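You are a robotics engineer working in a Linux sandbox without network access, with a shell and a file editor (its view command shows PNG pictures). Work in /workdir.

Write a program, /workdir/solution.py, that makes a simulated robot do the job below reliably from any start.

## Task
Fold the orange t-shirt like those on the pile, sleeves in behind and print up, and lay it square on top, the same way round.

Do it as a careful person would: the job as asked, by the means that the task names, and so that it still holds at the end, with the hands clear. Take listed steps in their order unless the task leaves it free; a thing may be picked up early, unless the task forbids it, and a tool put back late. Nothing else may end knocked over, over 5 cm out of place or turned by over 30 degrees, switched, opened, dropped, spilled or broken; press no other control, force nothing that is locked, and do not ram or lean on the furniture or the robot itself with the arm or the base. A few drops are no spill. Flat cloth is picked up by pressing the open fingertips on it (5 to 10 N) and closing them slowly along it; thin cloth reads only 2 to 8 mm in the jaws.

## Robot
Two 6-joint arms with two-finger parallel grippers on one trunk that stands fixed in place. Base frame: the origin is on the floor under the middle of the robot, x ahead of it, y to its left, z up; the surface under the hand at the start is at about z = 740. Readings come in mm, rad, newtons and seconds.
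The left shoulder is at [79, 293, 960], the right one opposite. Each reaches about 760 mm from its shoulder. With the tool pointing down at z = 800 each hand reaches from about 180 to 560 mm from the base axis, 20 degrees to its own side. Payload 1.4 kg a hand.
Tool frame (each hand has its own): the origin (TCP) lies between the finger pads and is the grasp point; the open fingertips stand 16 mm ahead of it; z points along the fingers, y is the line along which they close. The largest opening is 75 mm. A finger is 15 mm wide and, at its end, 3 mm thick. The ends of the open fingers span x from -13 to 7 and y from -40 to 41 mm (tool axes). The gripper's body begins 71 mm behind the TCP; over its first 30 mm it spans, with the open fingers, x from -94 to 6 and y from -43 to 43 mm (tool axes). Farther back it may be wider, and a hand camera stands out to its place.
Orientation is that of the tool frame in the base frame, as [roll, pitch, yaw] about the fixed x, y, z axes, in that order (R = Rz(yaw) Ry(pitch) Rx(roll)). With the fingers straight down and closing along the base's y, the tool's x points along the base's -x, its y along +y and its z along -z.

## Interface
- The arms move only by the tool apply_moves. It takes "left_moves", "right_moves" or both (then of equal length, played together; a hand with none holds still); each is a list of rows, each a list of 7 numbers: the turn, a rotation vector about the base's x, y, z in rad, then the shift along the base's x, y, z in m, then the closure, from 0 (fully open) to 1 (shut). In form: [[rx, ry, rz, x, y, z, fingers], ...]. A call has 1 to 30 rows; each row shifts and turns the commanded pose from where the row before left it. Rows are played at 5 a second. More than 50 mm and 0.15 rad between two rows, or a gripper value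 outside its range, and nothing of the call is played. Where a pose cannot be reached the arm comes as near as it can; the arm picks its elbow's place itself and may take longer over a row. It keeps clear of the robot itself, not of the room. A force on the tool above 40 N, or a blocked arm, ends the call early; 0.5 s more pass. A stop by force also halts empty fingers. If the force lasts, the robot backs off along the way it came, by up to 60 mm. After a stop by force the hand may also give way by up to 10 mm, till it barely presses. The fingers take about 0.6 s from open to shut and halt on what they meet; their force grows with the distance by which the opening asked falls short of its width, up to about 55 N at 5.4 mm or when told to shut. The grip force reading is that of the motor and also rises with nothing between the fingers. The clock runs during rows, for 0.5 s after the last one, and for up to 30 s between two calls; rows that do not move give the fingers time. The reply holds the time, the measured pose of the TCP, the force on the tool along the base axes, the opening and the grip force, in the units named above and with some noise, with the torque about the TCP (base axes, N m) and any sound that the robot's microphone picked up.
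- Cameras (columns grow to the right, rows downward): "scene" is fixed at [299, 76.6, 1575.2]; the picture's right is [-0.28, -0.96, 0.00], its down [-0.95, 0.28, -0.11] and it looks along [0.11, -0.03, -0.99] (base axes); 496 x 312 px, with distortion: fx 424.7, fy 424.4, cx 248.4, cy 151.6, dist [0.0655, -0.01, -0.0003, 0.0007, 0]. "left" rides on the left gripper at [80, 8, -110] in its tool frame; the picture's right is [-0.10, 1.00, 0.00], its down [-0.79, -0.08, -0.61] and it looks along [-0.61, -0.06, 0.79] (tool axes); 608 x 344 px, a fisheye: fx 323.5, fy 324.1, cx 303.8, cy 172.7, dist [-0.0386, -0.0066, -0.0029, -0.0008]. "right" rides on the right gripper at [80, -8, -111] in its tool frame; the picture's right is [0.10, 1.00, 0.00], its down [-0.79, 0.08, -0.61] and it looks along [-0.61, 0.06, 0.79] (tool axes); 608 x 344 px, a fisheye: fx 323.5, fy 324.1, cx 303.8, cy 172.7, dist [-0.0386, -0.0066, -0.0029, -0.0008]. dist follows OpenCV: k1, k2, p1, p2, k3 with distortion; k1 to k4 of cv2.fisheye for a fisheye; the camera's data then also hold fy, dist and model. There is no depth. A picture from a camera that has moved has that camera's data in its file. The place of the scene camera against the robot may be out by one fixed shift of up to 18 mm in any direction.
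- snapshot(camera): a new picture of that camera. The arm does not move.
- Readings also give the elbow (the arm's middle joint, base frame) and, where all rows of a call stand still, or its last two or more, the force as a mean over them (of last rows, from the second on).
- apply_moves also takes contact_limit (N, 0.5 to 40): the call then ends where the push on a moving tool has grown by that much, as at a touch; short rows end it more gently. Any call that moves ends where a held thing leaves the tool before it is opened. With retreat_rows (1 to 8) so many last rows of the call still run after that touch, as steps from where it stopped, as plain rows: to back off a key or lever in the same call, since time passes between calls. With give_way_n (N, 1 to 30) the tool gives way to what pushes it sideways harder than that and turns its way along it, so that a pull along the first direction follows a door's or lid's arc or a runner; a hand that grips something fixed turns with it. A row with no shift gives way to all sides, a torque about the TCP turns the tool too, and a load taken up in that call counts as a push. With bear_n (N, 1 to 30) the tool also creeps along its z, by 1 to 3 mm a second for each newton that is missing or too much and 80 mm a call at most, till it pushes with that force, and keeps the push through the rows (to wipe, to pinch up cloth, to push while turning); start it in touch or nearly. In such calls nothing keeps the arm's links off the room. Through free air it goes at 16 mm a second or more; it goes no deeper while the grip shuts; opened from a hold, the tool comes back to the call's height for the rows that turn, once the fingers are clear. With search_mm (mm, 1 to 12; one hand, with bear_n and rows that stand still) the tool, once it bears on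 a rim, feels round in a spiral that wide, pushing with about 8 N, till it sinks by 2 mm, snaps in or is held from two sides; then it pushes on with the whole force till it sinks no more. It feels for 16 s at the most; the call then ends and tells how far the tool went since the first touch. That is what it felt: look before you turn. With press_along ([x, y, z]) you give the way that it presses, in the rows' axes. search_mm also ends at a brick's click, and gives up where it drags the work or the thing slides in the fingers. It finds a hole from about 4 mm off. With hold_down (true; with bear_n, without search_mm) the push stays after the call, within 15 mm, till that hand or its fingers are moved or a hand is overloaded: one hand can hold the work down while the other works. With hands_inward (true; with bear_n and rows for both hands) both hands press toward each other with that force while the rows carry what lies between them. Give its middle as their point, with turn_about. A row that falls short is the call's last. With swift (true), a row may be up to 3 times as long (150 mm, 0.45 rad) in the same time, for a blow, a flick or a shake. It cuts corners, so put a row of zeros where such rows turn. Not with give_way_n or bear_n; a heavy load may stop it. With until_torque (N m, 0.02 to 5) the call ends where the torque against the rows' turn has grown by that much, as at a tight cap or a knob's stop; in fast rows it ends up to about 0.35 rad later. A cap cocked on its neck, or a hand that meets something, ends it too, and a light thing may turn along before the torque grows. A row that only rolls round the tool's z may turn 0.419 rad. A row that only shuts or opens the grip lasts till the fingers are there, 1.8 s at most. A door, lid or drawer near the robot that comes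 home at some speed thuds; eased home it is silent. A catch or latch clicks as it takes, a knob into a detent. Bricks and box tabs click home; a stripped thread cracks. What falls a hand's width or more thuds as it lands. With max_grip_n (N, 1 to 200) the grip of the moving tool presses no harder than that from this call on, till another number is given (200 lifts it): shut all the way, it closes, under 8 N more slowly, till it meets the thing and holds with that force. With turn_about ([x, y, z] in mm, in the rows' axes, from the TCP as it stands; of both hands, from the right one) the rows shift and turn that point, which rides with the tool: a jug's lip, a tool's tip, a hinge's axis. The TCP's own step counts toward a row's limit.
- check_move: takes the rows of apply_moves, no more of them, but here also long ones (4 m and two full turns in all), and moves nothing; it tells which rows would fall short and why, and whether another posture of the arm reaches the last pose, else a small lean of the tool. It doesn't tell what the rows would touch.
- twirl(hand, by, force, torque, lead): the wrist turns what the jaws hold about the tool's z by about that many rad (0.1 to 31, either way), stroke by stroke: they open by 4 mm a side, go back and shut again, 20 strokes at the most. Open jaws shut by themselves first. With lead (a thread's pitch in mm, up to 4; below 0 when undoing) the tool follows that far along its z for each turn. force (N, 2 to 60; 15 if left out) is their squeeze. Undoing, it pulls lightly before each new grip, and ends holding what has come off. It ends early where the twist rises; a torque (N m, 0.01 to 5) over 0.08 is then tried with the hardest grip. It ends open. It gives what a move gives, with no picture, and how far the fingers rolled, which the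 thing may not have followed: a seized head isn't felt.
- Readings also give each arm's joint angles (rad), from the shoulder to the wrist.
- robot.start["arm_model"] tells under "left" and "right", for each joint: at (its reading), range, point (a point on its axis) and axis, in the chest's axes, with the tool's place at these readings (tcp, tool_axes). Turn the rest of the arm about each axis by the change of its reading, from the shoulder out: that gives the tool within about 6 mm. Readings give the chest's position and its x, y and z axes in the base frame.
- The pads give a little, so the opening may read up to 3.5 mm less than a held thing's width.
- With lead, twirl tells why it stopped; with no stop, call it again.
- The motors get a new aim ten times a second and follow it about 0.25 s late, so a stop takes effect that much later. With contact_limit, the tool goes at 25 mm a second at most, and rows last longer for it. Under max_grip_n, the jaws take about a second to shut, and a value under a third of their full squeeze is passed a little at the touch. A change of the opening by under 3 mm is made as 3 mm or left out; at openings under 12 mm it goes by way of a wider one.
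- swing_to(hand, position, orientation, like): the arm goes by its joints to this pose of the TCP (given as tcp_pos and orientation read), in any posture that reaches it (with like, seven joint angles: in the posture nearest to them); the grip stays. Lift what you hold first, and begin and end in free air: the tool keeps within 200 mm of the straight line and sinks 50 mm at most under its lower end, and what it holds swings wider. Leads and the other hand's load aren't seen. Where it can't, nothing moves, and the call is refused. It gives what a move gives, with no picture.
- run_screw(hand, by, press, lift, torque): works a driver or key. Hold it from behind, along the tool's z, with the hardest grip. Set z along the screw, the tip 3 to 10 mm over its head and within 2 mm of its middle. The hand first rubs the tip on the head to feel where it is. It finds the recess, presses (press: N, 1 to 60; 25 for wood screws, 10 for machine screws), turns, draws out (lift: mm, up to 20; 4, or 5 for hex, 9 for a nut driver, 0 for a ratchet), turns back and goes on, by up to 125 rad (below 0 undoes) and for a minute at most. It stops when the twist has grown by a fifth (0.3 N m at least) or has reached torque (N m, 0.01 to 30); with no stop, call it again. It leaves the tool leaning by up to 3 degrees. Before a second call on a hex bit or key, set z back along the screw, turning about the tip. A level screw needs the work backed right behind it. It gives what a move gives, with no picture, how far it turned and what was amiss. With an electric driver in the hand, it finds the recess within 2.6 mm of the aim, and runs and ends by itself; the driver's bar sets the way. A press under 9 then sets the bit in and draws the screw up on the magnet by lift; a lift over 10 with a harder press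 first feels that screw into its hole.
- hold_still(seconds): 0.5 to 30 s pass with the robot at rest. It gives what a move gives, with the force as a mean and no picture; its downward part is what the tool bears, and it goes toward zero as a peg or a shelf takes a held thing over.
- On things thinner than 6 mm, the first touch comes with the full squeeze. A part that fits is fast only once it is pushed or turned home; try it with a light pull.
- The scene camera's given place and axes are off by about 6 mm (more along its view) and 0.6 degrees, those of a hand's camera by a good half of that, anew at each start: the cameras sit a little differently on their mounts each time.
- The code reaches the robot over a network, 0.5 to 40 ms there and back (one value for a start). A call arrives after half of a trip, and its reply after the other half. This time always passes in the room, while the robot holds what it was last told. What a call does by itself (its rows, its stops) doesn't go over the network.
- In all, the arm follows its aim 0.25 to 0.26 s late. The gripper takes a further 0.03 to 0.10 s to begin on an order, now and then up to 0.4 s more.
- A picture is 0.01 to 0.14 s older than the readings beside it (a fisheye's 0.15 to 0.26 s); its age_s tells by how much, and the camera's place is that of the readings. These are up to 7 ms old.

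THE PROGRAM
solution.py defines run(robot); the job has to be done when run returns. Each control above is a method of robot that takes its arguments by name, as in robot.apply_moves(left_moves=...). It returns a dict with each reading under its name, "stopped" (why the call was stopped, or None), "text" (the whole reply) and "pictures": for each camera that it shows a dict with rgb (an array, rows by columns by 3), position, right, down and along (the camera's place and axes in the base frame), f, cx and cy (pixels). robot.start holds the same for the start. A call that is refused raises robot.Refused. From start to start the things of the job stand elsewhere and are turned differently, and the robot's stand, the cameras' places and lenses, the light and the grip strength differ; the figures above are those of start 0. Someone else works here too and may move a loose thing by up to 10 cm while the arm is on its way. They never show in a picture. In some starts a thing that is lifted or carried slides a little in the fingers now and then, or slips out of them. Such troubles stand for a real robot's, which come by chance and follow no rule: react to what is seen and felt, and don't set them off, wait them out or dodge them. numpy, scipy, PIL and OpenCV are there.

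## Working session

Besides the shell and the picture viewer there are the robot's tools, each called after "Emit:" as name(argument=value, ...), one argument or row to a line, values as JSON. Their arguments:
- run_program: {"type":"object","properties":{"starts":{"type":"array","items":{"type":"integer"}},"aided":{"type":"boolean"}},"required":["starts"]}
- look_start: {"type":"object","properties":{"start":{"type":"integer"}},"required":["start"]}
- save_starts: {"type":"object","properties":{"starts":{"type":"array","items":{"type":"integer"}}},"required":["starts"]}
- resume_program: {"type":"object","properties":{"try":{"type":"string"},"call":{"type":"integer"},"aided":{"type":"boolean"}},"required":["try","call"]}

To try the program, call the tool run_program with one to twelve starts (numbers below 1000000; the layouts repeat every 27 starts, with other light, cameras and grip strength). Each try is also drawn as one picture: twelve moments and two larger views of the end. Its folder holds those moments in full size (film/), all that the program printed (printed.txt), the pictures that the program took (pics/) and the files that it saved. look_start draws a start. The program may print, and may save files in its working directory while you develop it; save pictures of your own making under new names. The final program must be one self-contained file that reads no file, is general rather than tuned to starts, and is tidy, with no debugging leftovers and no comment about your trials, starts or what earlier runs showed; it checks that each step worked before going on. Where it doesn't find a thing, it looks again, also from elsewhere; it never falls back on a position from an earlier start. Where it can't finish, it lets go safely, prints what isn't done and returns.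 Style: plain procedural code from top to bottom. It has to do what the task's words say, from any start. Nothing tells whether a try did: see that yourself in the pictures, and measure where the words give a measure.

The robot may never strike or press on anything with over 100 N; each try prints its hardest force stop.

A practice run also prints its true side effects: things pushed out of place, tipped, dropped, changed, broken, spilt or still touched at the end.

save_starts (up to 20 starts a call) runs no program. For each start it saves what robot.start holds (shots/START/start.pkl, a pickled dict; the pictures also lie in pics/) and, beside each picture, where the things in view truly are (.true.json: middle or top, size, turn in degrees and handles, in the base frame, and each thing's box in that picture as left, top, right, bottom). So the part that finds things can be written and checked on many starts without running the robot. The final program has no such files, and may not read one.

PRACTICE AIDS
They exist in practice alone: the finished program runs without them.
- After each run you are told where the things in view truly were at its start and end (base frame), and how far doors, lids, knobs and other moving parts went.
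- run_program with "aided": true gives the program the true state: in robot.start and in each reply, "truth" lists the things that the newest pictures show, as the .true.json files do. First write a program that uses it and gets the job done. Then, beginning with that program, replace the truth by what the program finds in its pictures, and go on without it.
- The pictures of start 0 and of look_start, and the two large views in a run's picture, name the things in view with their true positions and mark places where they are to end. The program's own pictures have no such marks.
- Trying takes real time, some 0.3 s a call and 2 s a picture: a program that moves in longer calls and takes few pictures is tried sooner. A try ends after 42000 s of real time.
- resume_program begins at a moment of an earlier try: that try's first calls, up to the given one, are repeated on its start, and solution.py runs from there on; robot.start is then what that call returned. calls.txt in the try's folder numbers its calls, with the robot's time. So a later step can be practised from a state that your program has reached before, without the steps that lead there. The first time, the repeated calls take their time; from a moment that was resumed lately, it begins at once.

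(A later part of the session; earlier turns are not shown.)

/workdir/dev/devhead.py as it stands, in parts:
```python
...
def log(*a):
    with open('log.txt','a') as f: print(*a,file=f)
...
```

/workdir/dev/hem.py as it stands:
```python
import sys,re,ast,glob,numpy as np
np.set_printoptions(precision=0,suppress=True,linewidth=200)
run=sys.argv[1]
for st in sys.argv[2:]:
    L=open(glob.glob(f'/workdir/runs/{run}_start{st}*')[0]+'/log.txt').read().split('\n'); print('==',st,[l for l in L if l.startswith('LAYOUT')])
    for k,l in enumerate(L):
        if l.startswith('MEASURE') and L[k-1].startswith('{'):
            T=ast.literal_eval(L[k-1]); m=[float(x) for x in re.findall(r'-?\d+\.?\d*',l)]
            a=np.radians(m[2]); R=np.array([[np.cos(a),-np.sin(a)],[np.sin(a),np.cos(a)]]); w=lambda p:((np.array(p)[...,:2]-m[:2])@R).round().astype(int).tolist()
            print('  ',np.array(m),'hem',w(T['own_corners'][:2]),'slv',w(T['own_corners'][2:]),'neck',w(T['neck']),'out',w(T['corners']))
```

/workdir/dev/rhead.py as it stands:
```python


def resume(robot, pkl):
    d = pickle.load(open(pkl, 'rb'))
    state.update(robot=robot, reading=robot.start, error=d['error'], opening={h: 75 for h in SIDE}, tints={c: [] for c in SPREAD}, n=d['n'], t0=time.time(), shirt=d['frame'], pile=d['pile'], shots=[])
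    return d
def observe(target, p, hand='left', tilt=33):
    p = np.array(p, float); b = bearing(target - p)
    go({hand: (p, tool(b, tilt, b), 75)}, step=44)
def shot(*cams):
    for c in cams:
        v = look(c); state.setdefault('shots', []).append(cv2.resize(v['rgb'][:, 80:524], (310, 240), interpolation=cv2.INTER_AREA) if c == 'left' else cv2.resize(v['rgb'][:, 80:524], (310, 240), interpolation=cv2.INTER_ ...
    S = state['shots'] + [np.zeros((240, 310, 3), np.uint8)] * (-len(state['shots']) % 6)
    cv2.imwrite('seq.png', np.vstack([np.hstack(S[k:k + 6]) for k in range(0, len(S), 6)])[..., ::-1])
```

View /workdir/tmp/m.png

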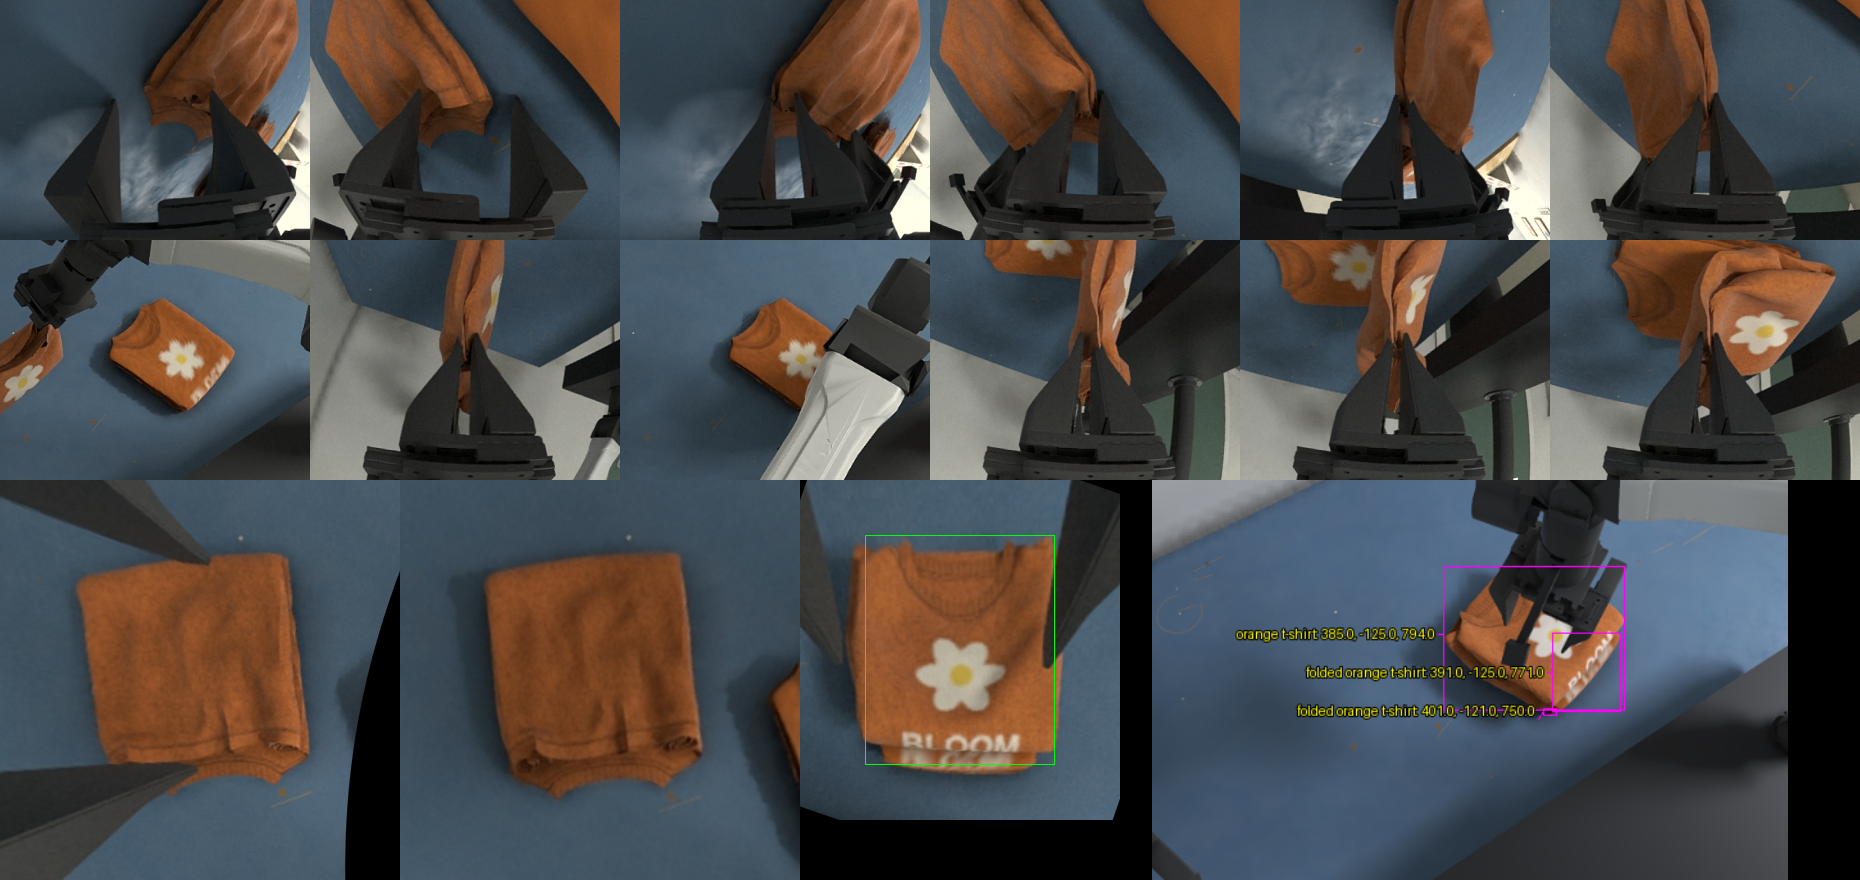

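```bash
cd /workdir/dev; python3 hem.py 026 162 163 165 166 168 169 170 171 172 173 174 175 | python3 -c "
import sys,re
out=[]
for l in sys.stdin:
    if l.startswith('=='): print(); print(l.strip(),end=' '); n=0; continue
    v=[int(float(x)) for x in re.findall(r'-?\d+\.?\d*',l)]
    turned=abs(v[2])>90
    if (n==0) or (turned and n<9):
        print(f'| yaw {v[2]} L{v[3]} W{v[4]} hem-neck {v[5]-v[13]},{v[7]-v[13]} hemv {v[6]},{v[8]} neck {v[13]},{v[14]}',end=' '); n=9 if turned else 1
"; echo; grep -h -E "^hem|MEASURE" /workdir/runs/026_start16[239]/log.txt | cut -c1-150 | head -5; grep '^{' /workdir/runs/027_start163/log.txt | tail -1
```

```text
== 162 ['LAYOUT 0 384 28'] | yaw 6 L204 W196 hem-neck -28,-26 hemv -68,61 neck 213,-2 | yaw 175 L219 W184 hem-neck -26,-32 hemv -56,58 neck 220,-5 
== 163 ['LAYOUT 1 384 36'] | yaw 1 L197 W211 hem-neck -22,-18 hemv -57,88 neck 205,12 | yaw 181 L217 W198 hem-neck -19,-24 hemv -70,68 neck 218,-2 
== 165 ['LAYOUT 3 398 28'] | yaw -8 L206 W186 hem-neck -23,-48 hemv -61,62 neck 217,-2 | yaw 179 L220 W177 hem-neck -24,-50 hemv -59,64 neck 217,-7 
== 166 ['LAYOUT 4 384 28'] | yaw -1 L202 W194 hem-neck -27,-29 hemv -65,71 neck 212,17 | yaw 179 L221 W182 hem-neck -24,-32 hemv -78,43 neck 213,-3 
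== 168 ['LAYOUT 6 398 28'] | yaw 12 L203 W198 hem-neck -24,-19 hemv -62,76 neck 214,8 | yaw 176 L216 W188 hem-neck -22,-25 hemv -73,58 neck 213,-8 
== 169 ['LAYOUT 7 384 36'] | yaw -6 L212 W190 hem-neck -30,-44 hemv -61,72 neck 216,1 | yaw 180 L222 W181 hem-neck -29,-47 hemv -65,62 neck 225,-8 
== 170 ['LAYOUT 8 398 36'] | yaw -6 L191 W199 hem-neck 11,-14 hemv -55,71 neck 203,5 | yaw 171 L206 W189 hem-neck 11,-7 hemv -61,69 neck 197,0 
== 171 ['LAYOUT 9 384 28'] | yaw 17 L188 W203 hem-neck -8,-7 hemv -69,77 neck 218,3 | yaw 180 L209 W195 hem-neck -7,-9 hemv -69,69 neck 194,-2 
== 172 ['LAYOUT 10 398 36'] | yaw 18 L199 W197 hem-neck -11,-7 hemv -70,61 neck 207,-6 | yaw 178 L210 W190 hem-neck -10,-12 hemv -73,51 neck 205,-12 
== 173 ['LAYOUT 11 398 28'] | yaw -6 L198 W195 hem-neck -6,-21 hemv -70,69 neck 213,10 | yaw 186 L212 W188 hem-neck -5,-26 hemv -67,55 neck 197,-1 
== 174 ['LAYOUT 12 398 36'] | yaw -8 L203 W203 hem-neck -19,-29 hemv -67,68 neck 214,5 | yaw 182 L214 W197 hem-neck -19,-28 hemv -75,53 neck 207,-7 
== 175 ['LAYOUT 13 384 36'] | yaw 11 L197 W210 hem-neck 0,-11 hemv -78,71 neck 205,-14 | yaw 177 L210 W198 hem-neck -6,-6 hemv -75,80 neck 203,-26 
MEASURE [305.4 -21.    6. ] 424 188
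hem -5.262824396112232 10.22764526840245 76.53745245921077 9.055339560551422 -76.54717798895359 pull 72.99305968070671
MEASURE [445.9  -5.9   6.3] 204 196
MEASURE [331.1 119.4  17.6] 212 190
MEASURE [537.1 123.6 174.6] 219 184
{'name': 'orange t-shirt', 'centre': [385.0, -125.0, 794.0], 'corners': [[274.0, -67.0, 799.0], [331.0, -249.0, 786.0], [526.0, -174.0, 796.0], [460.0, 7.0, 791.0]], 'top_z': 823.0, 'own_corners': [[452.0, -32.0, 790.0], [512.0, -164.0, 791.0], [366.0, -107.0, 787.0], [367.0, -142.0, 791.0]], 'lies_open': 0.31, 'neck': [484.0, -92.0, 788.0]}
```

```bash
cd /workdir/dev; cat > half.py <<'EOF'
import sys,re,ast,glob,numpy as np
run=sys.argv[1]
num=lambda l:[float(x) for x in re.findall(r'-?\d+\.?\d*',l)]
for st in sys.argv[2:]:
    L=open(glob.glob(f'/workdir/runs/{run}_start{st}*')[0]+'/log.txt').read().split('\n')
    k0=max(k for k,l in enumerate(L) if 'STEP folding the shirt in half' in l); k1=min(k for k,l in enumerate(L) if 'STEP turning' in l)
    T0=ast.literal_eval([l for l in L[:k0] if l.startswith('{')][-1]); T1=ast.literal_eval([l for l in L[k1:] if l.startswith('{')][0])
    m=num([l for l in L[k0:k1] if l.startswith('MEASURE')][0]); h=num([l for l in L[k0:k1] if l.startswith('hem')][0])
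    a=np.radians(m[2]); R=np.array([[np.cos(a),-np.sin(a)],[np.sin(a),np.cos(a)]]); w=lambda p:((np.array(p)[...,:2]-m[:2])@R).round().astype(int)
    ld=[l for l in L[k0:k1] if 'lay_down' in l]; P=lambda l:np.array([num(x)[:3] for x in re.findall(r'\|[lr] \[([^\]]*)\]',l)])
    e=P(ld[1]); s=P(ld[2]); tl=re.findall(r'tilt=(\d+)',ld[1]); pull=h[-1]
    print(st,'yaw %3d'%m[2],'L%d'%m[3],'hem0',w(T0['own_corners'][:2])[:,0],'seen %d'%h[0],'pinch',int(h[1]),int(h[3]),'neck0',w(T0['neck'])[0],'pull %d'%pull,'neck1+pull',w(T1['neck'])[0]+int(pull),'| end',w(e)[:,0][::-1]+int(pull),'z',e[::-1,2].astype(int),'tilt',tl[::-1],'hem1-end',w(T1['own_corners'][:2])[:,0]-w(e)[::-1,0],'hem-neck',w(T1['own_corners'][:2])[:,0]-w(T1['neck'])[0])
EOF
python3 half.py 026 162 163 165 166 168 169 170 171 172 173 174 175;  echo; python3 half.py 018 108 109 111 112 114 115 116 117 118 119 120 121 2>&1 | tail -3
```

```text
162 yaw   6 L424 hem0 [-2  1] seen -5 pinch 10 9 neck0 425 pull 72 neck1+pull 427 | end [363 360] z [780 780] tilt ['30', '24'] hem1-end [35 40] hem-neck [-29 -27]
163 yaw   0 L425 hem0 [-7 -4] seen -6 pinch 6 8 neck0 420 pull 7 neck1+pull 421 | end [363 362] z [785 787] tilt ['26', '26'] hem1-end [35 40] hem-neck [-23 -19]
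165 yaw  -6 L429 hem0 [ 3 13] seen -2 pinch 14 6 neck0 431 pull 9 neck1+pull 444 | end [381 382] z [782 779] tilt ['27', '36'] hem1-end [39 16] hem-neck [-24 -46]
166 yaw  -1 L424 hem0 [1 4] seen -6 pinch 0 10 neck0 425 pull 0 neck1+pull 419 | end [364 362] z [782 785] tilt ['25', '25'] hem1-end [29 28] hem-neck [-26 -29]
168 yaw   7 L427 hem0 [12  6] seen -4 pinch 11 9 neck0 432 pull 10 neck1+pull 438 | end [379 376] z [777 781] tilt ['45', '23'] hem1-end [42 37] hem-neck [-17 -25]
169 yaw  -6 L425 hem0 [3 0] seen -5 pinch 8 11 neck0 423 pull 73 neck1+pull 432 | end [364 361] z [786 781] tilt ['25', '28'] hem1-end [38 26] hem-neck [-30 -45]
170 yaw  -8 L429 hem0 [ 5 15] seen -5 pinch 9 5 neck0 434 pull 0 neck1+pull 431 | end [382 380] z [787 791] tilt ['28', '27'] hem1-end [64 35] hem-neck [ 15 -16]
171 yaw  16 L422 hem0 [14 18] seen -5 pinch 5 7 neck0 439 pull 7 neck1+pull 440 | end [366 365] z [773 786] tilt ['37', '24'] hem1-end [67 68] hem-neck [-7 -7]
172 yaw  16 L426 hem0 [7 3] seen -6 pinch 4 7 neck0 427 pull 46 neck1+pull 440 | end [378 381] z [780 781] tilt ['39', '24'] hem1-end [51 49] hem-neck [-11 -10]
173 yaw  -9 L425 hem0 [ 8 10] seen -3 pinch 5 8 neck0 435 pull 0 neck1+pull 437 | end [386 381] z [794 774] tilt ['31', '30'] hem1-end [50 31] hem-neck [ -1 -25]
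174 yaw -11 L425 hem0 [4 9] seen -5 pinch 7 7 neck0 426 pull 32 neck1+pull 434 | end [377 377] z [778 778] tilt ['29', '35'] hem1-end [43 26] hem-neck [-14 -31]
175 yaw  13 L422 hem0 [0 6] seen -8 pinch 3 1 neck0 426 pull 0 neck1+pull 426 | end [362 365] z [777 783] tilt ['26', '24'] hem1-end [60 54] hem-neck [-4 -7]

119 yaw  -9 L426 hem0 [10 15] seen -5 pinch 8 5 neck0 436 pull 0 neck1+pull 435 | end [358 354] z [783 787] tilt ['27', '27'] hem1-end [67 33] hem-neck [-10 -48]
120 yaw -11 L420 hem0 [2 1] seen -8 pinch 5 5 neck0 422 pull 39 neck1+pull 424 | end [346 349] z [787 785] tilt ['24', '29'] hem1-end [39 20] hem-neck [-39 -55]
121 yaw  13 L425 hem0 [-2  3] seen -8 pinch 0 2 neck0 425 pull 0 neck1+pull 423 | end [354 353] z [773 789] tilt ['25', '23'] hem1-end [33 22] hem-neck [-36 -48]
```

```bash
cd /workdir/dev; ls /workdir/runs/027_start163/pics | grep png | tail -8; for s in 162 163 165 166 168 169 170 171 172 173 174 175; do grep '^{' /workdir/runs/026_start$s/log.txt | sed -n '3p;5p' | grep -o "top_z': [0-9]*" | tr '\n' ' '; done; python3 - <<'EOF'
from PIL import Image
import glob
F=sorted(glob.glob('/workdir/runs/027_start163/pics/*right.png'))[-2:]+sorted(glob.glob('/workdir/runs/027_start163/pics/*left.png'))[-1:]+sorted(glob.glob('/workdir/runs/025_start142/pics/*right.png'))[-4:-3]
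W=Image.new('RGB',(1824,1032))
for k,f in enumerate(F): W.paste(Image.open(f).convert('RGB').resize((912,516),Image.LANCZOS),(912*(k%2),516*(k//2)))
W.save('/workdir/tmp/m.png')
EOF
```

```text
235_scene.png
236_right.png
238_right.png
240_right.png
243_left.png
244_right.png
251_right.png
254_right.png
top_z': 776 top_z': 776 top_z': 782 top_z': 782 top_z': 785 top_z': 778 top_z': 775 top_z': 774 top_z': 778 top_z': 774 top_z': 774 top_z': 774 top_z': 777 top_z': 777 top_z': 778 top_z': 776 top_z': 774 top_z': 772 top_z': 780 top_z': 780 top_z': 778 top_z': 776 top_z': 780 top_z': 775 
```

View /workdir/tmp/m.png

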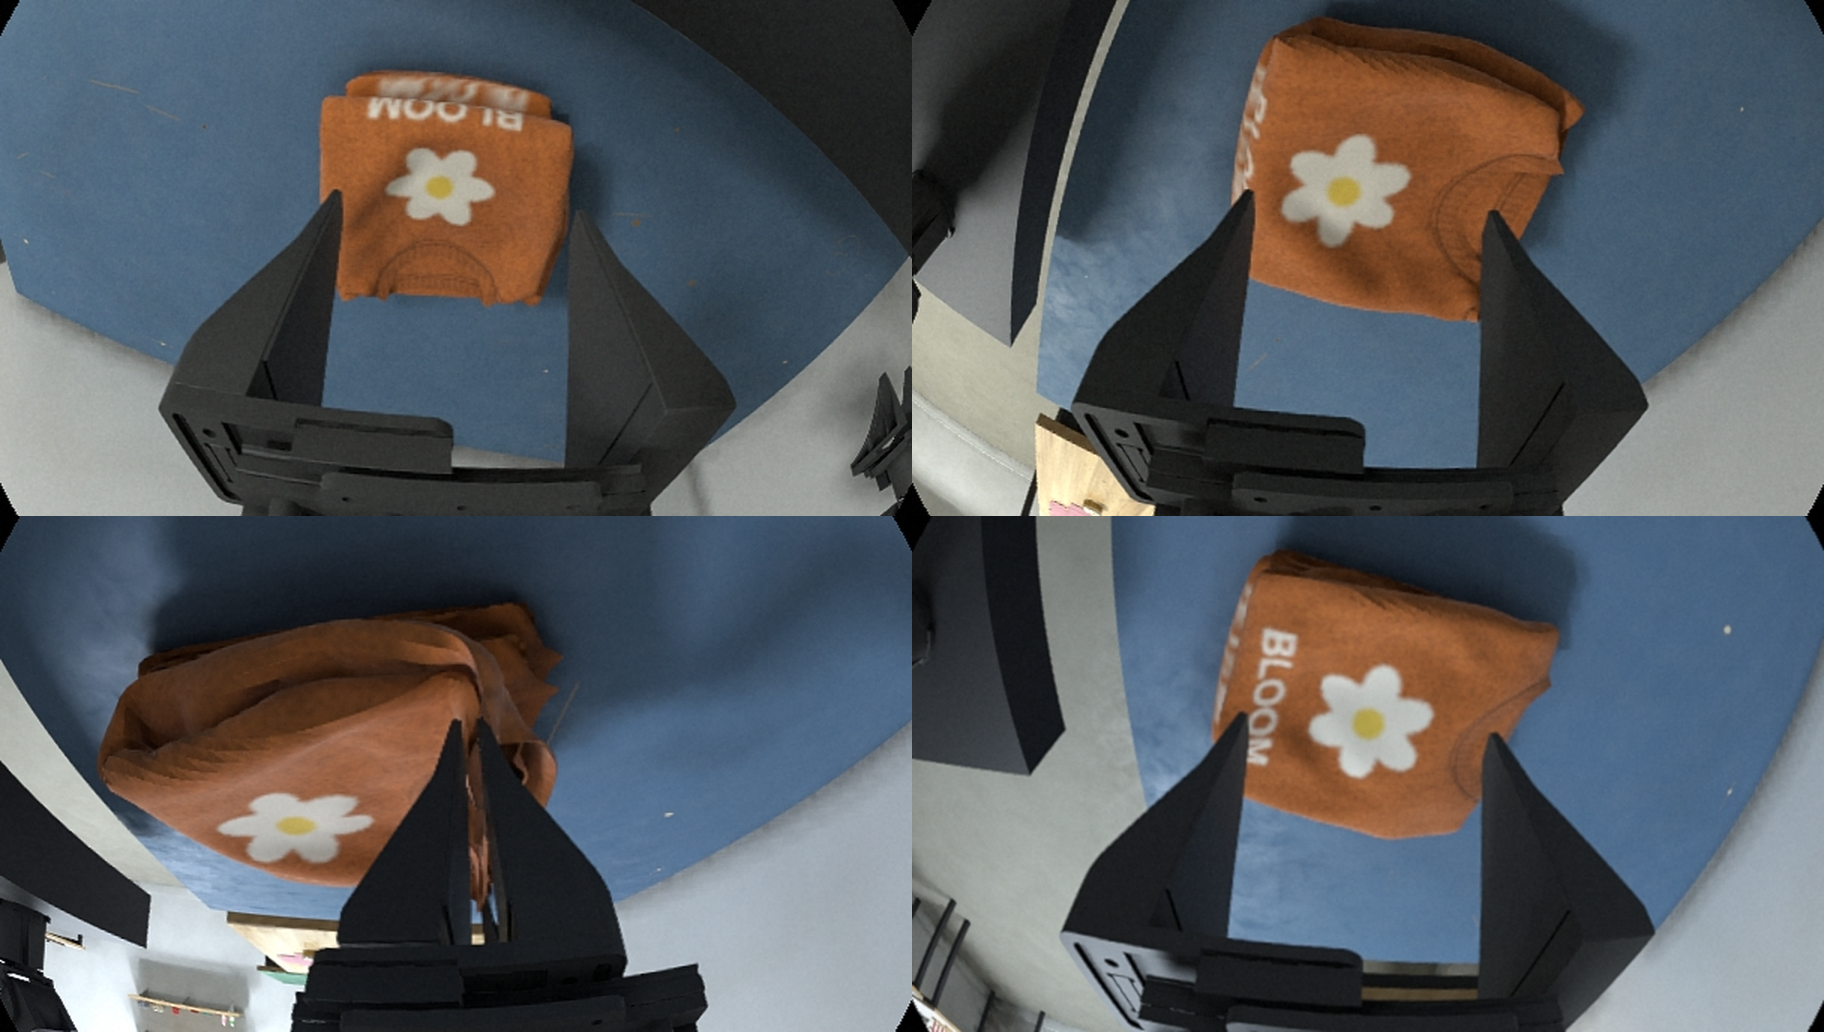

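```bash
cd /workdir/dev; ls; wc -l core.py grasp.py main.py devtail.py rhead.py devhead.py; cat core.py
```

```text
aft.py
cal1.py
cal2.py
cal3.py
cal4.py
cal5.py
cal6.py
cam.py
core.py
crop.py
devhead.py
devtail.py
dry.py
dry8.py
dry9.py
dryr.py
e1.py
e10.py
e11.py
e12.py
e13.py
e14.py
e15.py
e16.py
e17.py
e2.py
e3.py
e4.py
e5.py
e6.py
e7.py
e8.py
e9.py
ends.py
fake.py
fit1.py
fitL.py
fitbody.py
fitbody2.py
gr.py
grasp.py
grasp_old.py
half.py
hem.py
ik.py
kin.py
lg.sh
lib0.py
lib1.py
main.py
main_norun.py
mk.sh
mkr.sh
mont.py
obs.py
offl.py
old11
old13
old14
old20
old25
old26
pile.py
piles.py
res.sh
rhead.py
seq.py
sheet.py
stack.py
steps.py
strips.py
t_fl.py
t_len.py
t_pile.py
t_sc.py
t_survey.py
t_wb.py
t_x.py
tab.py
tedge.py
tips.py
tr.py
vis.py
zoom.py
  486 core.py
  133 grasp.py
  305 main.py
   18 devtail.py
   14 rhead.py
   28 devhead.py
  984 total
import cv2
import numpy as np
from scipy import ndimage
from scipy.interpolate import BPoly
from scipy.optimize import least_squares
from scipy.spatial.transform import Rotation

SIDE = {'left': 1, 'right': -1}
HAND = {1: 'left', -1: 'right'}
UP = np.array([0., 0., 1.])
TIP = np.array([-3., 0., 16.])      # middle of the fingertips in the tool frame
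TABLE = 740.
PILE_TOP = TABLE + 42
LENGTH, WIDTH = 229., 189.          # of a folded shirt
FLOWER = 83.                        # from a folded shirt's fold edge to the middle of its flower
SIDE_FOLD = 99.                     # from the shirt's middle to the line about which a side is turned in
HEM_FOLD = 390.                     # how far along the shirt its hem is carried
TOLERANCE = 25.
TABLE_TINT = np.array([-.24, 0, .16])   # logarithm of the table's red, green and blue over its green

# Heights of the foot and of the top of the cloth's edge.
FLAT, STRIP, PACKET, PILE = TABLE + np.array([(3, 3), (5, 12), (7, 23), (8, 32)])

# Outlines of an open and of a folded shirt, as (along toward the collar, across from the middle).
HALF_SHIRT = np.array([(0, 167), (257, 167), (247, 205), (341, 257), (397, 167), (439, 72), (453, 55), (439, 22)], float)
HALF_FOLDED = np.array([(3, 45), (14, 82), (50, 88), (207, 91), (224, 48), (214, 14)], float)
SHIRT, FOLDED = (np.vstack([half * [1, -1], half[::-1]]) for half in (HALF_SHIRT, HALF_FOLDED))

# Expected size of the errors: camera shift and turn, then for an arm its six joint offsets and its shift.
SPREAD = {'scene': np.array([12, 12, 15, .6, .6, .6]),
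          'left': np.array([2, 2, 2, .5, .4, .4, .6, .5, .8, 3, 2, 3, 20, 6, 6])}
SPREAD['right'] = SPREAD['left']

state = {}


class Trouble(Exception):
    """A step cannot be finished."""


# ---------------------------------------------------------------- geometry

def turn(axis, degrees):
    return cv2.Rodrigues(np.radians(degrees) * np.asarray(axis, float))[0]


def heading(degrees):
    return np.array([np.cos(np.radians(degrees)), np.sin(np.radians(degrees)), 0.])


def bearing(vector):
    return np.degrees(np.arctan2(vector[1], vector[0]))


def lean(axes, tilt, toward):
    """Tilt a tool so that its fingers point toward the given bearing."""
    return turn(heading(toward - 90), tilt) @ axes


def tool(yaw=0., tilt=0., toward=0.):
    """Tool axes with the fingers down and the camera on the side opposite to yaw."""
    return lean(turn(UP, yaw) @ np.diag([-1., 1., -1.]), tilt, toward)


def place(frame, along, across, z=TABLE):
    """The point with these coordinates in a frame (x, y, yaw) on the table."""
    return np.array([frame[0], frame[1], z]) + along * heading(frame[2]) + across * heading(frame[2] + 90)


def within(frame, points):
    """The (along, across) coordinates of points in a frame."""
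    return (np.asarray(points)[..., :2] - frame[:2]) @ turn(UP, frame[2])[:2, :2]


def box(length, width):
    return np.array([(0, -.5), (1, -.5), (1, .5), (0, .5)]) * [length, width]


def wrapped(degrees):
    return (degrees + 180) % 360 - 180


# ---------------------------------------------------------------- the arms

def arm_base(hand):
    return np.array([60., 300. * SIDE[hand], 960.])


def joints(hand, tip, axes):
    """A point on each joint's axis, and the axes, for a tool pose as the motors read it."""
    wrist = tip - axes @ (TIP + [44, 0, 166.3])
    base = arm_base(hand)
    out = heading(bearing(wrist - base))
    across = np.cross(UP, out)
    link = axes[:, 2] - across * (axes[:, 2] @ across)
    link /= np.linalg.norm(link)
    shoulder, forearm_end = base + 20 * out, wrist - 74 * link
    span = np.linalg.norm(forearm_end - shoulder)
    line = (forearm_end - shoulder) / span
    part = (264 ** 2 - 252.2 ** 2 + span ** 2) / (2 * span)
    elbow = shoulder + part * line + np.sqrt(max(264 ** 2 - part ** 2, 0)) * np.cross(line, across)
    return (np.array([base, shoulder, elbow, forearm_end, wrist, wrist]),
            np.array([UP, across, across, across, np.cross(link, across), axes[:, 2]]))


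def arm_error(posture, error):
    """The turn and shift that take what the motors read to where it truly is."""
    rotation, shift = np.eye(3), error[12:15]
    for point, axis, offset in zip(*posture, error[6:12]):
        step = turn(axis, offset)
        rotation, shift = rotation @ step, shift + rotation @ (point - step @ point)
    return rotation, shift


def read_pose(hand):
    axes = Rotation.from_euler('xyz', state['reading'][hand + '_orientation']).as_matrix()
    return np.array(state['reading'][hand + '_tcp_pos']) + axes @ TIP, axes


def pose(hand):
    """Where the fingertips truly are."""
    tip, axes = read_pose(hand)
    rotation, shift = arm_error(joints(hand, tip, axes), state['error'][hand])
    return rotation @ tip + shift, rotation @ axes


def as_read(hand, tip, axes):
    """What the motors must read for the fingertips to be truly at this pose."""
    read = tip, axes
    for _ in range(2):
        rotation, shift = arm_error(joints(hand, *read), state['error'][hand])
        read = rotation.T @ (tip - shift), rotation.T @ axes
    return read


def in_reach(hand, tip, axes):
    points, _ = joints(hand, *as_read(hand, tip, axes))
    wrist_bend = (points[3] - points[2]) @ (points[4] - points[3]) / (252.2 * 74)
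    return np.linalg.norm(points[3] - points[1]) < 494 and wrist_bend > -.14


def wrist_roll(hand, tip, axes):
    return bearing(-joints(hand, *as_read(hand, tip, axes))[1][4] @ axes)


def within_roll(hand, tip, axes, limit=111):
    """The tool's axes, rolled back as far as the range of the wrist's last joint demands."""
    for _ in range(3):
        roll = wrist_roll(hand, tip, axes)
        axes = axes @ turn(UP, roll - np.clip(roll, -limit, limit))
    return axes


def turn_between(hand, start, end):
    """The rotation vector from one pose to another, the way round that the wrist's last joint can follow."""
    spin = Rotation.from_matrix(end[1] @ start[1].T).as_rotvec()
    if abs(wrist_roll(hand, (start[0] + end[0]) / 2, cv2.Rodrigues(spin / 2)[0] @ start[1])) > 135:
        return spin * (1 - 2 * np.pi / np.linalg.norm(spin))
    return spin


def reaching(hand, tip, axes, toward=None):
    """The pose with the tool leaned just far enough to be in reach: first toward a bearing, then along the arm."""
    outward = bearing(tip - arm_base(hand))
    for tilt in range(80):
        first = 0 if toward is None else min(tilt, 32)
        leaned = within_roll(hand, tip, lean(lean(axes, first, toward or 0), tilt - first, outward))
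        if in_reach(hand, tip, leaned):
            return tip, leaned
    return tip, lean(axes, 60, outward)


def free_yaw(hand, tip, yaw, limit=103):
    """The nearest yaw that the wrist's last joint allows at a place."""
    arm = bearing(tip - arm_base(hand))
    return arm + np.clip(yaw - arm, -limit, limit)


def move(ways, step=40., rows=1, **options):
    """Take each hand through its list of (tip, axes, opening); None keeps a value."""
    at = {hand: (*pose(hand), state['opening'][hand]) for hand in ways}
    paths = {hand: [(*read_pose(hand), None)] for hand in ways}
    for goals in zip(*ways.values()):
        ends = {hand: tuple(old if new is None else new for old, new in zip(at[hand], goal))
                for hand, goal in zip(ways, goals)}
        turns = {hand: turn_between(hand, at[hand], ends[hand]) for hand in ways}
        count = int(np.ceil(max([rows] + [np.linalg.norm(ends[hand][0] - at[hand][0]) / step for hand in ways]
                                + [np.linalg.norm(t) / .125 for t in turns.values()])))
        for hand, (tip, axes, opening) in at.items():
            for k in np.arange(1, count + 1) / count:
                read = as_read(hand, tip + k * (ends[hand][0] - tip), cv2.Rodrigues(k * turns[hand])[0] @ axes)
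                paths[hand].append((*read, opening + k * (ends[hand][2] - opening)))
        at = ends
    moves = {hand: [np.r_[Rotation.from_matrix(b[1] @ a[1].T).as_rotvec(),
                          (b[0] - b[1] @ TIP - a[0] + a[1] @ TIP) / 1000, np.clip(1 - b[2] / 75, 0, 1)].tolist()
                    for a, b in zip(path, path[1:])] for hand, path in paths.items()}
    for first in range(0, max(map(len, moves.values())), 30):
        part = {hand: rows_of[first:first + 30] for hand, rows_of in moves.items()}
        state['reading'] = state['robot'].apply_moves(**{hand + '_moves': r for hand, r in part.items()}, **options)
        trace(at, part)  #DEV
        for hand, rows_of in part.items():
            state['opening'][hand] = 75 * (1 - rows_of[-1][6])
        if state['reading']['stopped'] and 'bear_n' not in options:
            raise Trouble(f"a move was stopped ({state['reading']['stopped']})")


def go(goals, **options):
    move({hand: [goal] for hand, goal in goals.items()}, **options)


def rest():
    state['reading'] = state['robot'].hold_still(seconds=.5)
    state['n'] += 1  #DEV


def park(hands=tuple(SIDE)):
    """Lift the hands and take them to their own sides, out of the scene camera's view."""
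    ways = {}
    for hand in hands:
        tip, axes = pose(hand)
        above = np.array([max(tip[0], 280), tip[1], max(tip[2], 870)])
        ways[hand] = [(*reaching(hand, above, axes), None),
                      (np.array([280., 440. * SIDE[hand], 930.]), tool(20 * SIDE[hand]), 75)]
    move(ways, step=44)


def let_go():
    """Open the fingers where they are and take the hands away."""
    for _ in range(3):
        try:
            go({hand: (None, None, max(state['opening'][hand], 30)) for hand in SIDE}, rows=3)
            return park()
        except Trouble as trouble:
            print('While letting go:', trouble)


# ---------------------------------------------------------------- seeing

def balanced(camera, rgb):
    """The picture without its camera's colour cast, judged by the table, which is the bluest thing in view."""
    pixels = cv2.blur(rgb, (5, 5))[::4, ::4].reshape(-1, 3) + 4.
    brightness = pixels.sum(1)
    tints = np.log(pixels / pixels[:, 1:2])[brightness >= min(150, np.median(brightness))]
    blueness = tints[:, 2] - tints[:, 0]
    state['tints'][camera].append(np.median(tints[blueness >= np.percentile(blueness, 85)], 0))
    return np.clip(rgb * np.exp(TABLE_TINT - np.median(state['tints'][camera], 0)), 0, 255).astype(np.uint8)


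def colours(rgb):
    """The smoothed picture and its masks of orange cloth and of blue table."""
    image = cv2.GaussianBlur(rgb.astype(np.float32), (0, 0), .7) + 4
    red, green, blue = image.transpose(2, 0, 1)
    return image, (red > 1.3 * green) & (red > 1.6 * blue) & (red > 45), (blue > 1.2 * red) & (blue > 30)


def cloth_edges(rgb):
    """Pixels where cloth meets table, to a fraction of a pixel, and the directions out of the cloth."""
    image, cloth, table = colours(rgb)
    cloth = cv2.morphologyEx(cloth.astype(np.uint8), cv2.MORPH_OPEN, np.ones((3, 3), np.uint8))
    contours = cv2.findContours(cloth, cv2.RETR_EXTERNAL, cv2.CHAIN_APPROX_NONE)[0]
    pixels = np.vstack([c[::3, 0] for c in contours if len(c) > 40] + [np.zeros((0, 2), int)])
    slope = np.gradient(cv2.GaussianBlur(cloth.astype(np.float32), (0, 0), 2))
    outward = -np.stack(slope[::-1], -1)[pixels[:, 1], pixels[:, 0]]
    outward /= np.linalg.norm(outward, axis=1, keepdims=True) + 1e-9
    steps = np.arange(-4, 5.1, .5)
    probes = (pixels[:, None] + steps[:, None] * outward[:, None]).transpose(2, 0, 1)[::-1]
    on_cloth, on_table, redness = (ndimage.map_coordinates(layer.astype(np.float32), probes, order=1)
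                                   for layer in (cloth, table, image[..., 0] - image[..., 2]))
    clean = (on_cloth[:, :3].min(1) > .5) & (on_table[:, -3:].min(1) > .5)
    inside, outside = redness[:, :3].mean(1, keepdims=True), redness[:, -3:].mean(1, keepdims=True)
    depth = np.clip((redness - outside) / np.maximum(inside - outside, 1), 0, 1).sum(1, keepdims=True)
    return (pixels + (steps[0] - .25 + depth / 2) * outward)[clean], outward[clean]


def rays(picture, pixels):
    """The directions of pixels in the camera's own axes."""
    if not len(pixels):
        return np.zeros((0, 3))
    matrix = np.array([[picture['f'], 0, picture['cx']], [0, picture['fy'], picture['cy']], [0, 0, 1.]])
    undistort = cv2.fisheye.undistortPoints if picture['model'] == 'fisheye' else cv2.undistortPoints
    flat = undistort(np.asarray(pixels, float).reshape(-1, 1, 2), matrix, np.array(picture['dist'], float))
    return np.c_[flat[:, 0], np.ones(len(flat))]


def look(camera):
    """Take a picture and note its cloth edges and the arm's posture."""
    reply = state['robot'].snapshot(camera=camera)
    state['n'] += 1; state['truth'] = reply.get('truth')  #DEV
    view = dict(reply['pictures'][camera], camera=camera)
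    view['rgb'] = balanced(camera, view['rgb'])
    view['axes'] = np.array([view['right'], view['down'], view['along']]).T
    pixels, outward = cloth_edges(view['rgb'])
    view['edge'], view['next'] = rays(view, pixels), rays(view, pixels + outward[:, ::-1] * [-1, 1])
    if camera in SIDE:
        view['posture'] = joints(camera, *read_pose(camera))
    return view


def camera_pose(view, errors=None):
    error = (errors or state['error'])[view['camera']]
    position, axes = view['position'] + view['axes'] @ error[:3], view['axes'] @ turn(error[3:6], 1)
    if view['camera'] in SIDE:
        rotation, shift = arm_error(view['posture'], error)
        position, axes = rotation @ position + shift, rotation @ axes
    return position, axes


def on_level(camera, directions, z):
    """Where a camera's rays meet the level plane at height z."""
    position, axes = camera
    directions = directions @ axes.T
    return position[:2] + directions[:, :2] * (z - position[2]) / np.minimum(directions[:, 2:], -.05)


def edge_heights(view, levels):
    """The height of each edge point: an edge that faces the camera shows its foot, any other its top."""
    camera = camera_pose(view)
    points, beside = (on_level(camera, view[name], levels[0]) for name in ('edge', 'next'))
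    tangent, sight = beside - points, points - camera[0][:2]
    return np.where(tangent[:, :1] * sight[:, 1:] > tangent[:, 1:] * sight[:, :1], levels[1], levels[0])


def edge_points(view, frame, levels):
    """A view's cloth edges and their outward normals in a frame, and how far each point can be trusted."""
    camera, z = camera_pose(view), edge_heights(view, levels)
    points, beside = (within(frame, on_level(camera, view[name], z)) for name in ('edge', 'next'))
    normals = (beside - points)[:, ::-1] * [-1, 1] / (np.linalg.norm(beside - points, axis=1, keepdims=True) + 1e-9)
    distance = np.hypot(np.linalg.norm(points - within(frame, camera[0]), axis=1), camera[0][2] - z[:, 0])
    trust = np.full(len(points), .7) if view['camera'] == 'scene' else (distance < 520) * 250 / np.maximum(distance, 200)
    return points, normals, trust


def seen_edges(views, frame, levels):
    """The trusted edge points of several views in a frame, and their normals."""
    points, normals, trust = map(np.concatenate, zip(*(edge_points(view, frame, levels) for view in views)))
    return points[trust > 0], normals[trust > 0]


def edge_offset(views, point, outward, levels, window=30):
    """How far beyond a point, along the bearing outward, the cloth's edge is seen; None where there is none."""
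    points, normals = seen_edges(views, np.r_[point[:2], outward], levels)
    near = (abs(points[:, 0]) < 35) & (abs(points[:, 1]) < window) & (normals[:, 0] > .75)
    if near.sum() < 4:
        return None
    points, normals = points[near], normals[near]
    return np.median(points[:, 0] + points[:, 1] * np.median(normals[:, 1] / normals[:, 0]))


def top_view(view, corner, shape, cell, z):
    """The picture redrawn as seen from straight above: rows along x, columns along y, black where unseen."""
    position, axes = camera_pose(view)
    grid = np.stack([*(np.indices(shape) * cell + np.reshape(corner, (2, 1, 1))), np.full(shape, z)], -1)
    local = ((grid - position) @ axes).reshape(-1, 1, 3)
    ahead = local[..., 2] > .45 * np.linalg.norm(local, axis=2)
    matrix = np.array([[view['f'], 0, view['cx']], [0, view['fy'], view['cy']], [0, 0, 1.]])
    project = cv2.fisheye.projectPoints if view['model'] == 'fisheye' else cv2.projectPoints
    pixels = project(local, np.zeros(3), np.zeros(3), matrix, np.array(view['dist'], float))[0]
    pixels = np.where(ahead[..., None], pixels, -9).reshape(*shape, 2).astype(np.float32)
    return cv2.remap(view['rgb'], pixels, None, cv2.INTER_LINEAR)


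def match_outline(views, outline, guess, levels, reach=140, spin=32):
    """The frame near a guess in which an outline covers most cloth and least table."""
    middle, cell = (outline.min(0) + outline.max(0)) / 2, 5.
    radius = int(np.linalg.norm(outline - middle, axis=1).max() / cell) + 7
    size = radius + int(reach / cell)
    corner = place(guess, *middle)[:2] - size * cell
    votes = np.zeros((2 * size + 1,) * 2, np.float32)
    for view in views:
        _, cloth, table = colours(top_view(view, corner, votes.shape, cell, np.mean(levels)))
        votes += cloth.astype(np.float32) - table
    best_score, best = 0, None
    for yaw in guess[2] + np.arange(-spin, spin + 1, 4):
        polygon = np.round((outline - middle) @ turn(UP, -yaw)[:2, :2] / cell + radius).astype(np.int32)
        mask = cv2.fillPoly(np.zeros((2 * radius + 1,) * 2, np.uint8), [polygon[:, ::-1]], 1)
        rim = cv2.dilate(mask, np.ones((11, 11), np.uint8)) - mask
        scores = cv2.matchTemplate(np.sign(votes), mask.astype(np.float32) - rim, cv2.TM_CCORR)
        _, score, _, (column, row) = cv2.minMaxLoc(scores)
        if score > max(best_score, .3 * mask.sum()):
            best_score, best = score, np.r_[corner + (np.array([row, column]) + radius) * cell, yaw]
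    if best is None:
        raise Trouble('the shirt was not found')
    return np.r_[place(best, *-middle)[:2], best[2]]


def nearest_sides(points, normals, outline):
    """For each edge point the nearest side of an outline that faces its way: distance, a point on it, its normal."""
    sides = np.roll(outline, -1, 0) - outline
    facing = np.c_[sides[:, 1], -sides[:, 0]] / np.linalg.norm(sides, axis=1, keepdims=True)
    offsets = points[:, None] - outline
    share = np.clip((offsets * sides).sum(2) / (sides * sides).sum(1), 0, 1)
    gaps = np.linalg.norm(offsets - share[..., None] * sides, axis=2) + 1000 * (normals @ facing.T < .8)
    nearest = gaps.argmin(1)
    return gaps.min(1), outline[nearest], facing[nearest]


def fit_outline(views, outline, frame, levels, calibrate=(), gates=(25, 12, 8)):
    """Refine an outline's frame, and the errors of the named cameras, on the edges seen.

    Also gives the share of the edge points near the outline that lie on it."""
    cuts = np.cumsum([3] + [len(SPREAD[name]) for name in calibrate])
    for gate in np.repeat(gates, 2):
        pairs, all_gaps = [], []
        for view in views:
            points, normals, trust = edge_points(view, frame, levels)
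            gaps, anchors, facing = nearest_sides(points, normals, outline)
            weight = trust * (gaps < gate) / np.hypot(1, 4 * gaps / gate)
            pairs.append((view, edge_heights(view, levels), anchors, facing, weight))
            all_gaps.append(gaps[trust > 0])

        def misfit(x):
            errors = dict(state['error'], **dict(zip(calibrate, np.split(x, cuts)[1:])))
            terms = [5 * errors[name] / SPREAD[name] for name in calibrate] + [.02 * (x[:3] - frame)]
            for view, z, anchors, facing, weight in pairs:
                points = within(x[:3], on_level(camera_pose(view, errors), view['edge'], z))
                terms.append(weight * ((points - anchors) * facing).sum(1))
            return np.concatenate(terms)

        x = least_squares(misfit, np.concatenate([frame] + [state['error'][name] for name in calibrate]), max_nfev=4).x
        frame = x[:3]
        state['error'].update(zip(calibrate, np.split(x, cuts)[1:]))
    gaps = np.concatenate(all_gaps)
    return frame, (gaps < 6).sum() / max((gaps < 40).sum(), 40)


def measure(views, frame, length, width, levels):
    """The frame, length and width of the folded cloth near a frame."""
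    frame = match_outline(views, box(length, width), frame, levels)
    for gates in ((50, 35), (25,)):
        frame = fit_outline(views, box(length, width), frame, levels, gates=gates)[0]
        middles = (length, 0), (length / 2, width / 2), (0, 0), (length / 2, -width / 2)
        far, left, near, right = (edge_offset(views, place(frame, *middle), frame[2] + 90 * k, levels, 70) or 0
                                  for k, middle in enumerate(middles))
        frame = np.r_[place(frame, -near, (left - right) / 2)[:2], frame[2]]
        length, width = length + far + near, width + left + right
    log('MEASURE', frame, round(length), round(width))  #DEV
    return frame, length, width


def find_print(view, near, reach=150):
    """The frame of the folded shirt that lies print up near a point, from its flower and lettering; or None."""
    corner, cell = near[:2] - 400, 2.5
    image, cloth, table = colours(top_view(view, corner, (320, 320), cell, near[2]))
    if not cloth.any():
        return None
    light = ~cloth & ~table & (image[..., 1] > 1.25 * np.median(image[cloth][:, 1]))
    holes, count = ndimage.label(ndimage.binary_fill_holes(cloth) & ~cloth)
    flowers = [corner + cell * np.argwhere(holes == k).mean(0) for k in range(1, count + 1)
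               if 2500 < light[holes == k].sum() * cell ** 2 < 9000]
    distances = [np.linalg.norm(flower - near[:2]) for flower in flowers]
    if min(distances, default=np.inf) > reach:
        return None
    flower = flowers[np.argmin(distances)]
    letters = corner + cell * np.argwhere(light & ndimage.binary_dilation(cloth, iterations=3)) - flower
    letters = letters[abs(np.linalg.norm(letters, axis=1) - 82) < 24]
    yaw = bearing(-letters.mean(0)) if len(letters) > 30 else 0.
    return np.r_[flower - FLOWER * heading(yaw)[:2], yaw]


def look_at(hand, target, yaw, distance=400.):
    """Look down at a point with a hand's camera, from as near the given yaw as the arm allows."""
    toward = bearing(target - arm_base(hand))
    for swerve, tilt in ((swerve, tilt) for swerve in range(0, 130, 12) for tilt in range(0, 55, 3)):
        axes = lean(tool(free_yaw(hand, target, yaw + SIDE[hand] * swerve)), tilt, toward)
        tip = target + axes @ (np.array([-83, 0, 126.]) - distance * np.array([-.51, 0, .86]))
        if in_reach(hand, tip, axes) and tip[0] > 240:
            break
    go({hand: (tip, axes, 75)}, step=44)
    rest()
    return look(hand)


def look_over(frame, along):
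    """Views of a place on the shirt, by the nearer hand's camera and, with the hand away, by the scene camera."""
    target = place(frame, along, 0)
    hand = 'left' if target[1] > -40 else 'right'
    view = look_at(hand, target, frame[2] - 90 * SIDE[hand])
    park([hand])
    return [view, look('scene')]


def check_unmoved(before):
    """Make sure that the cloth lies where an earlier picture of the scene camera shows it."""
    (_, cloth, table), (_, cloth_now, table_now) = colours(before['rgb']), colours(look('scene')['rgb'])
    if min(ndimage.binary_erosion(change).sum() for change in (cloth & table_now, table & cloth_now)) > 40:
        raise Trouble('the cloth has been moved')
```

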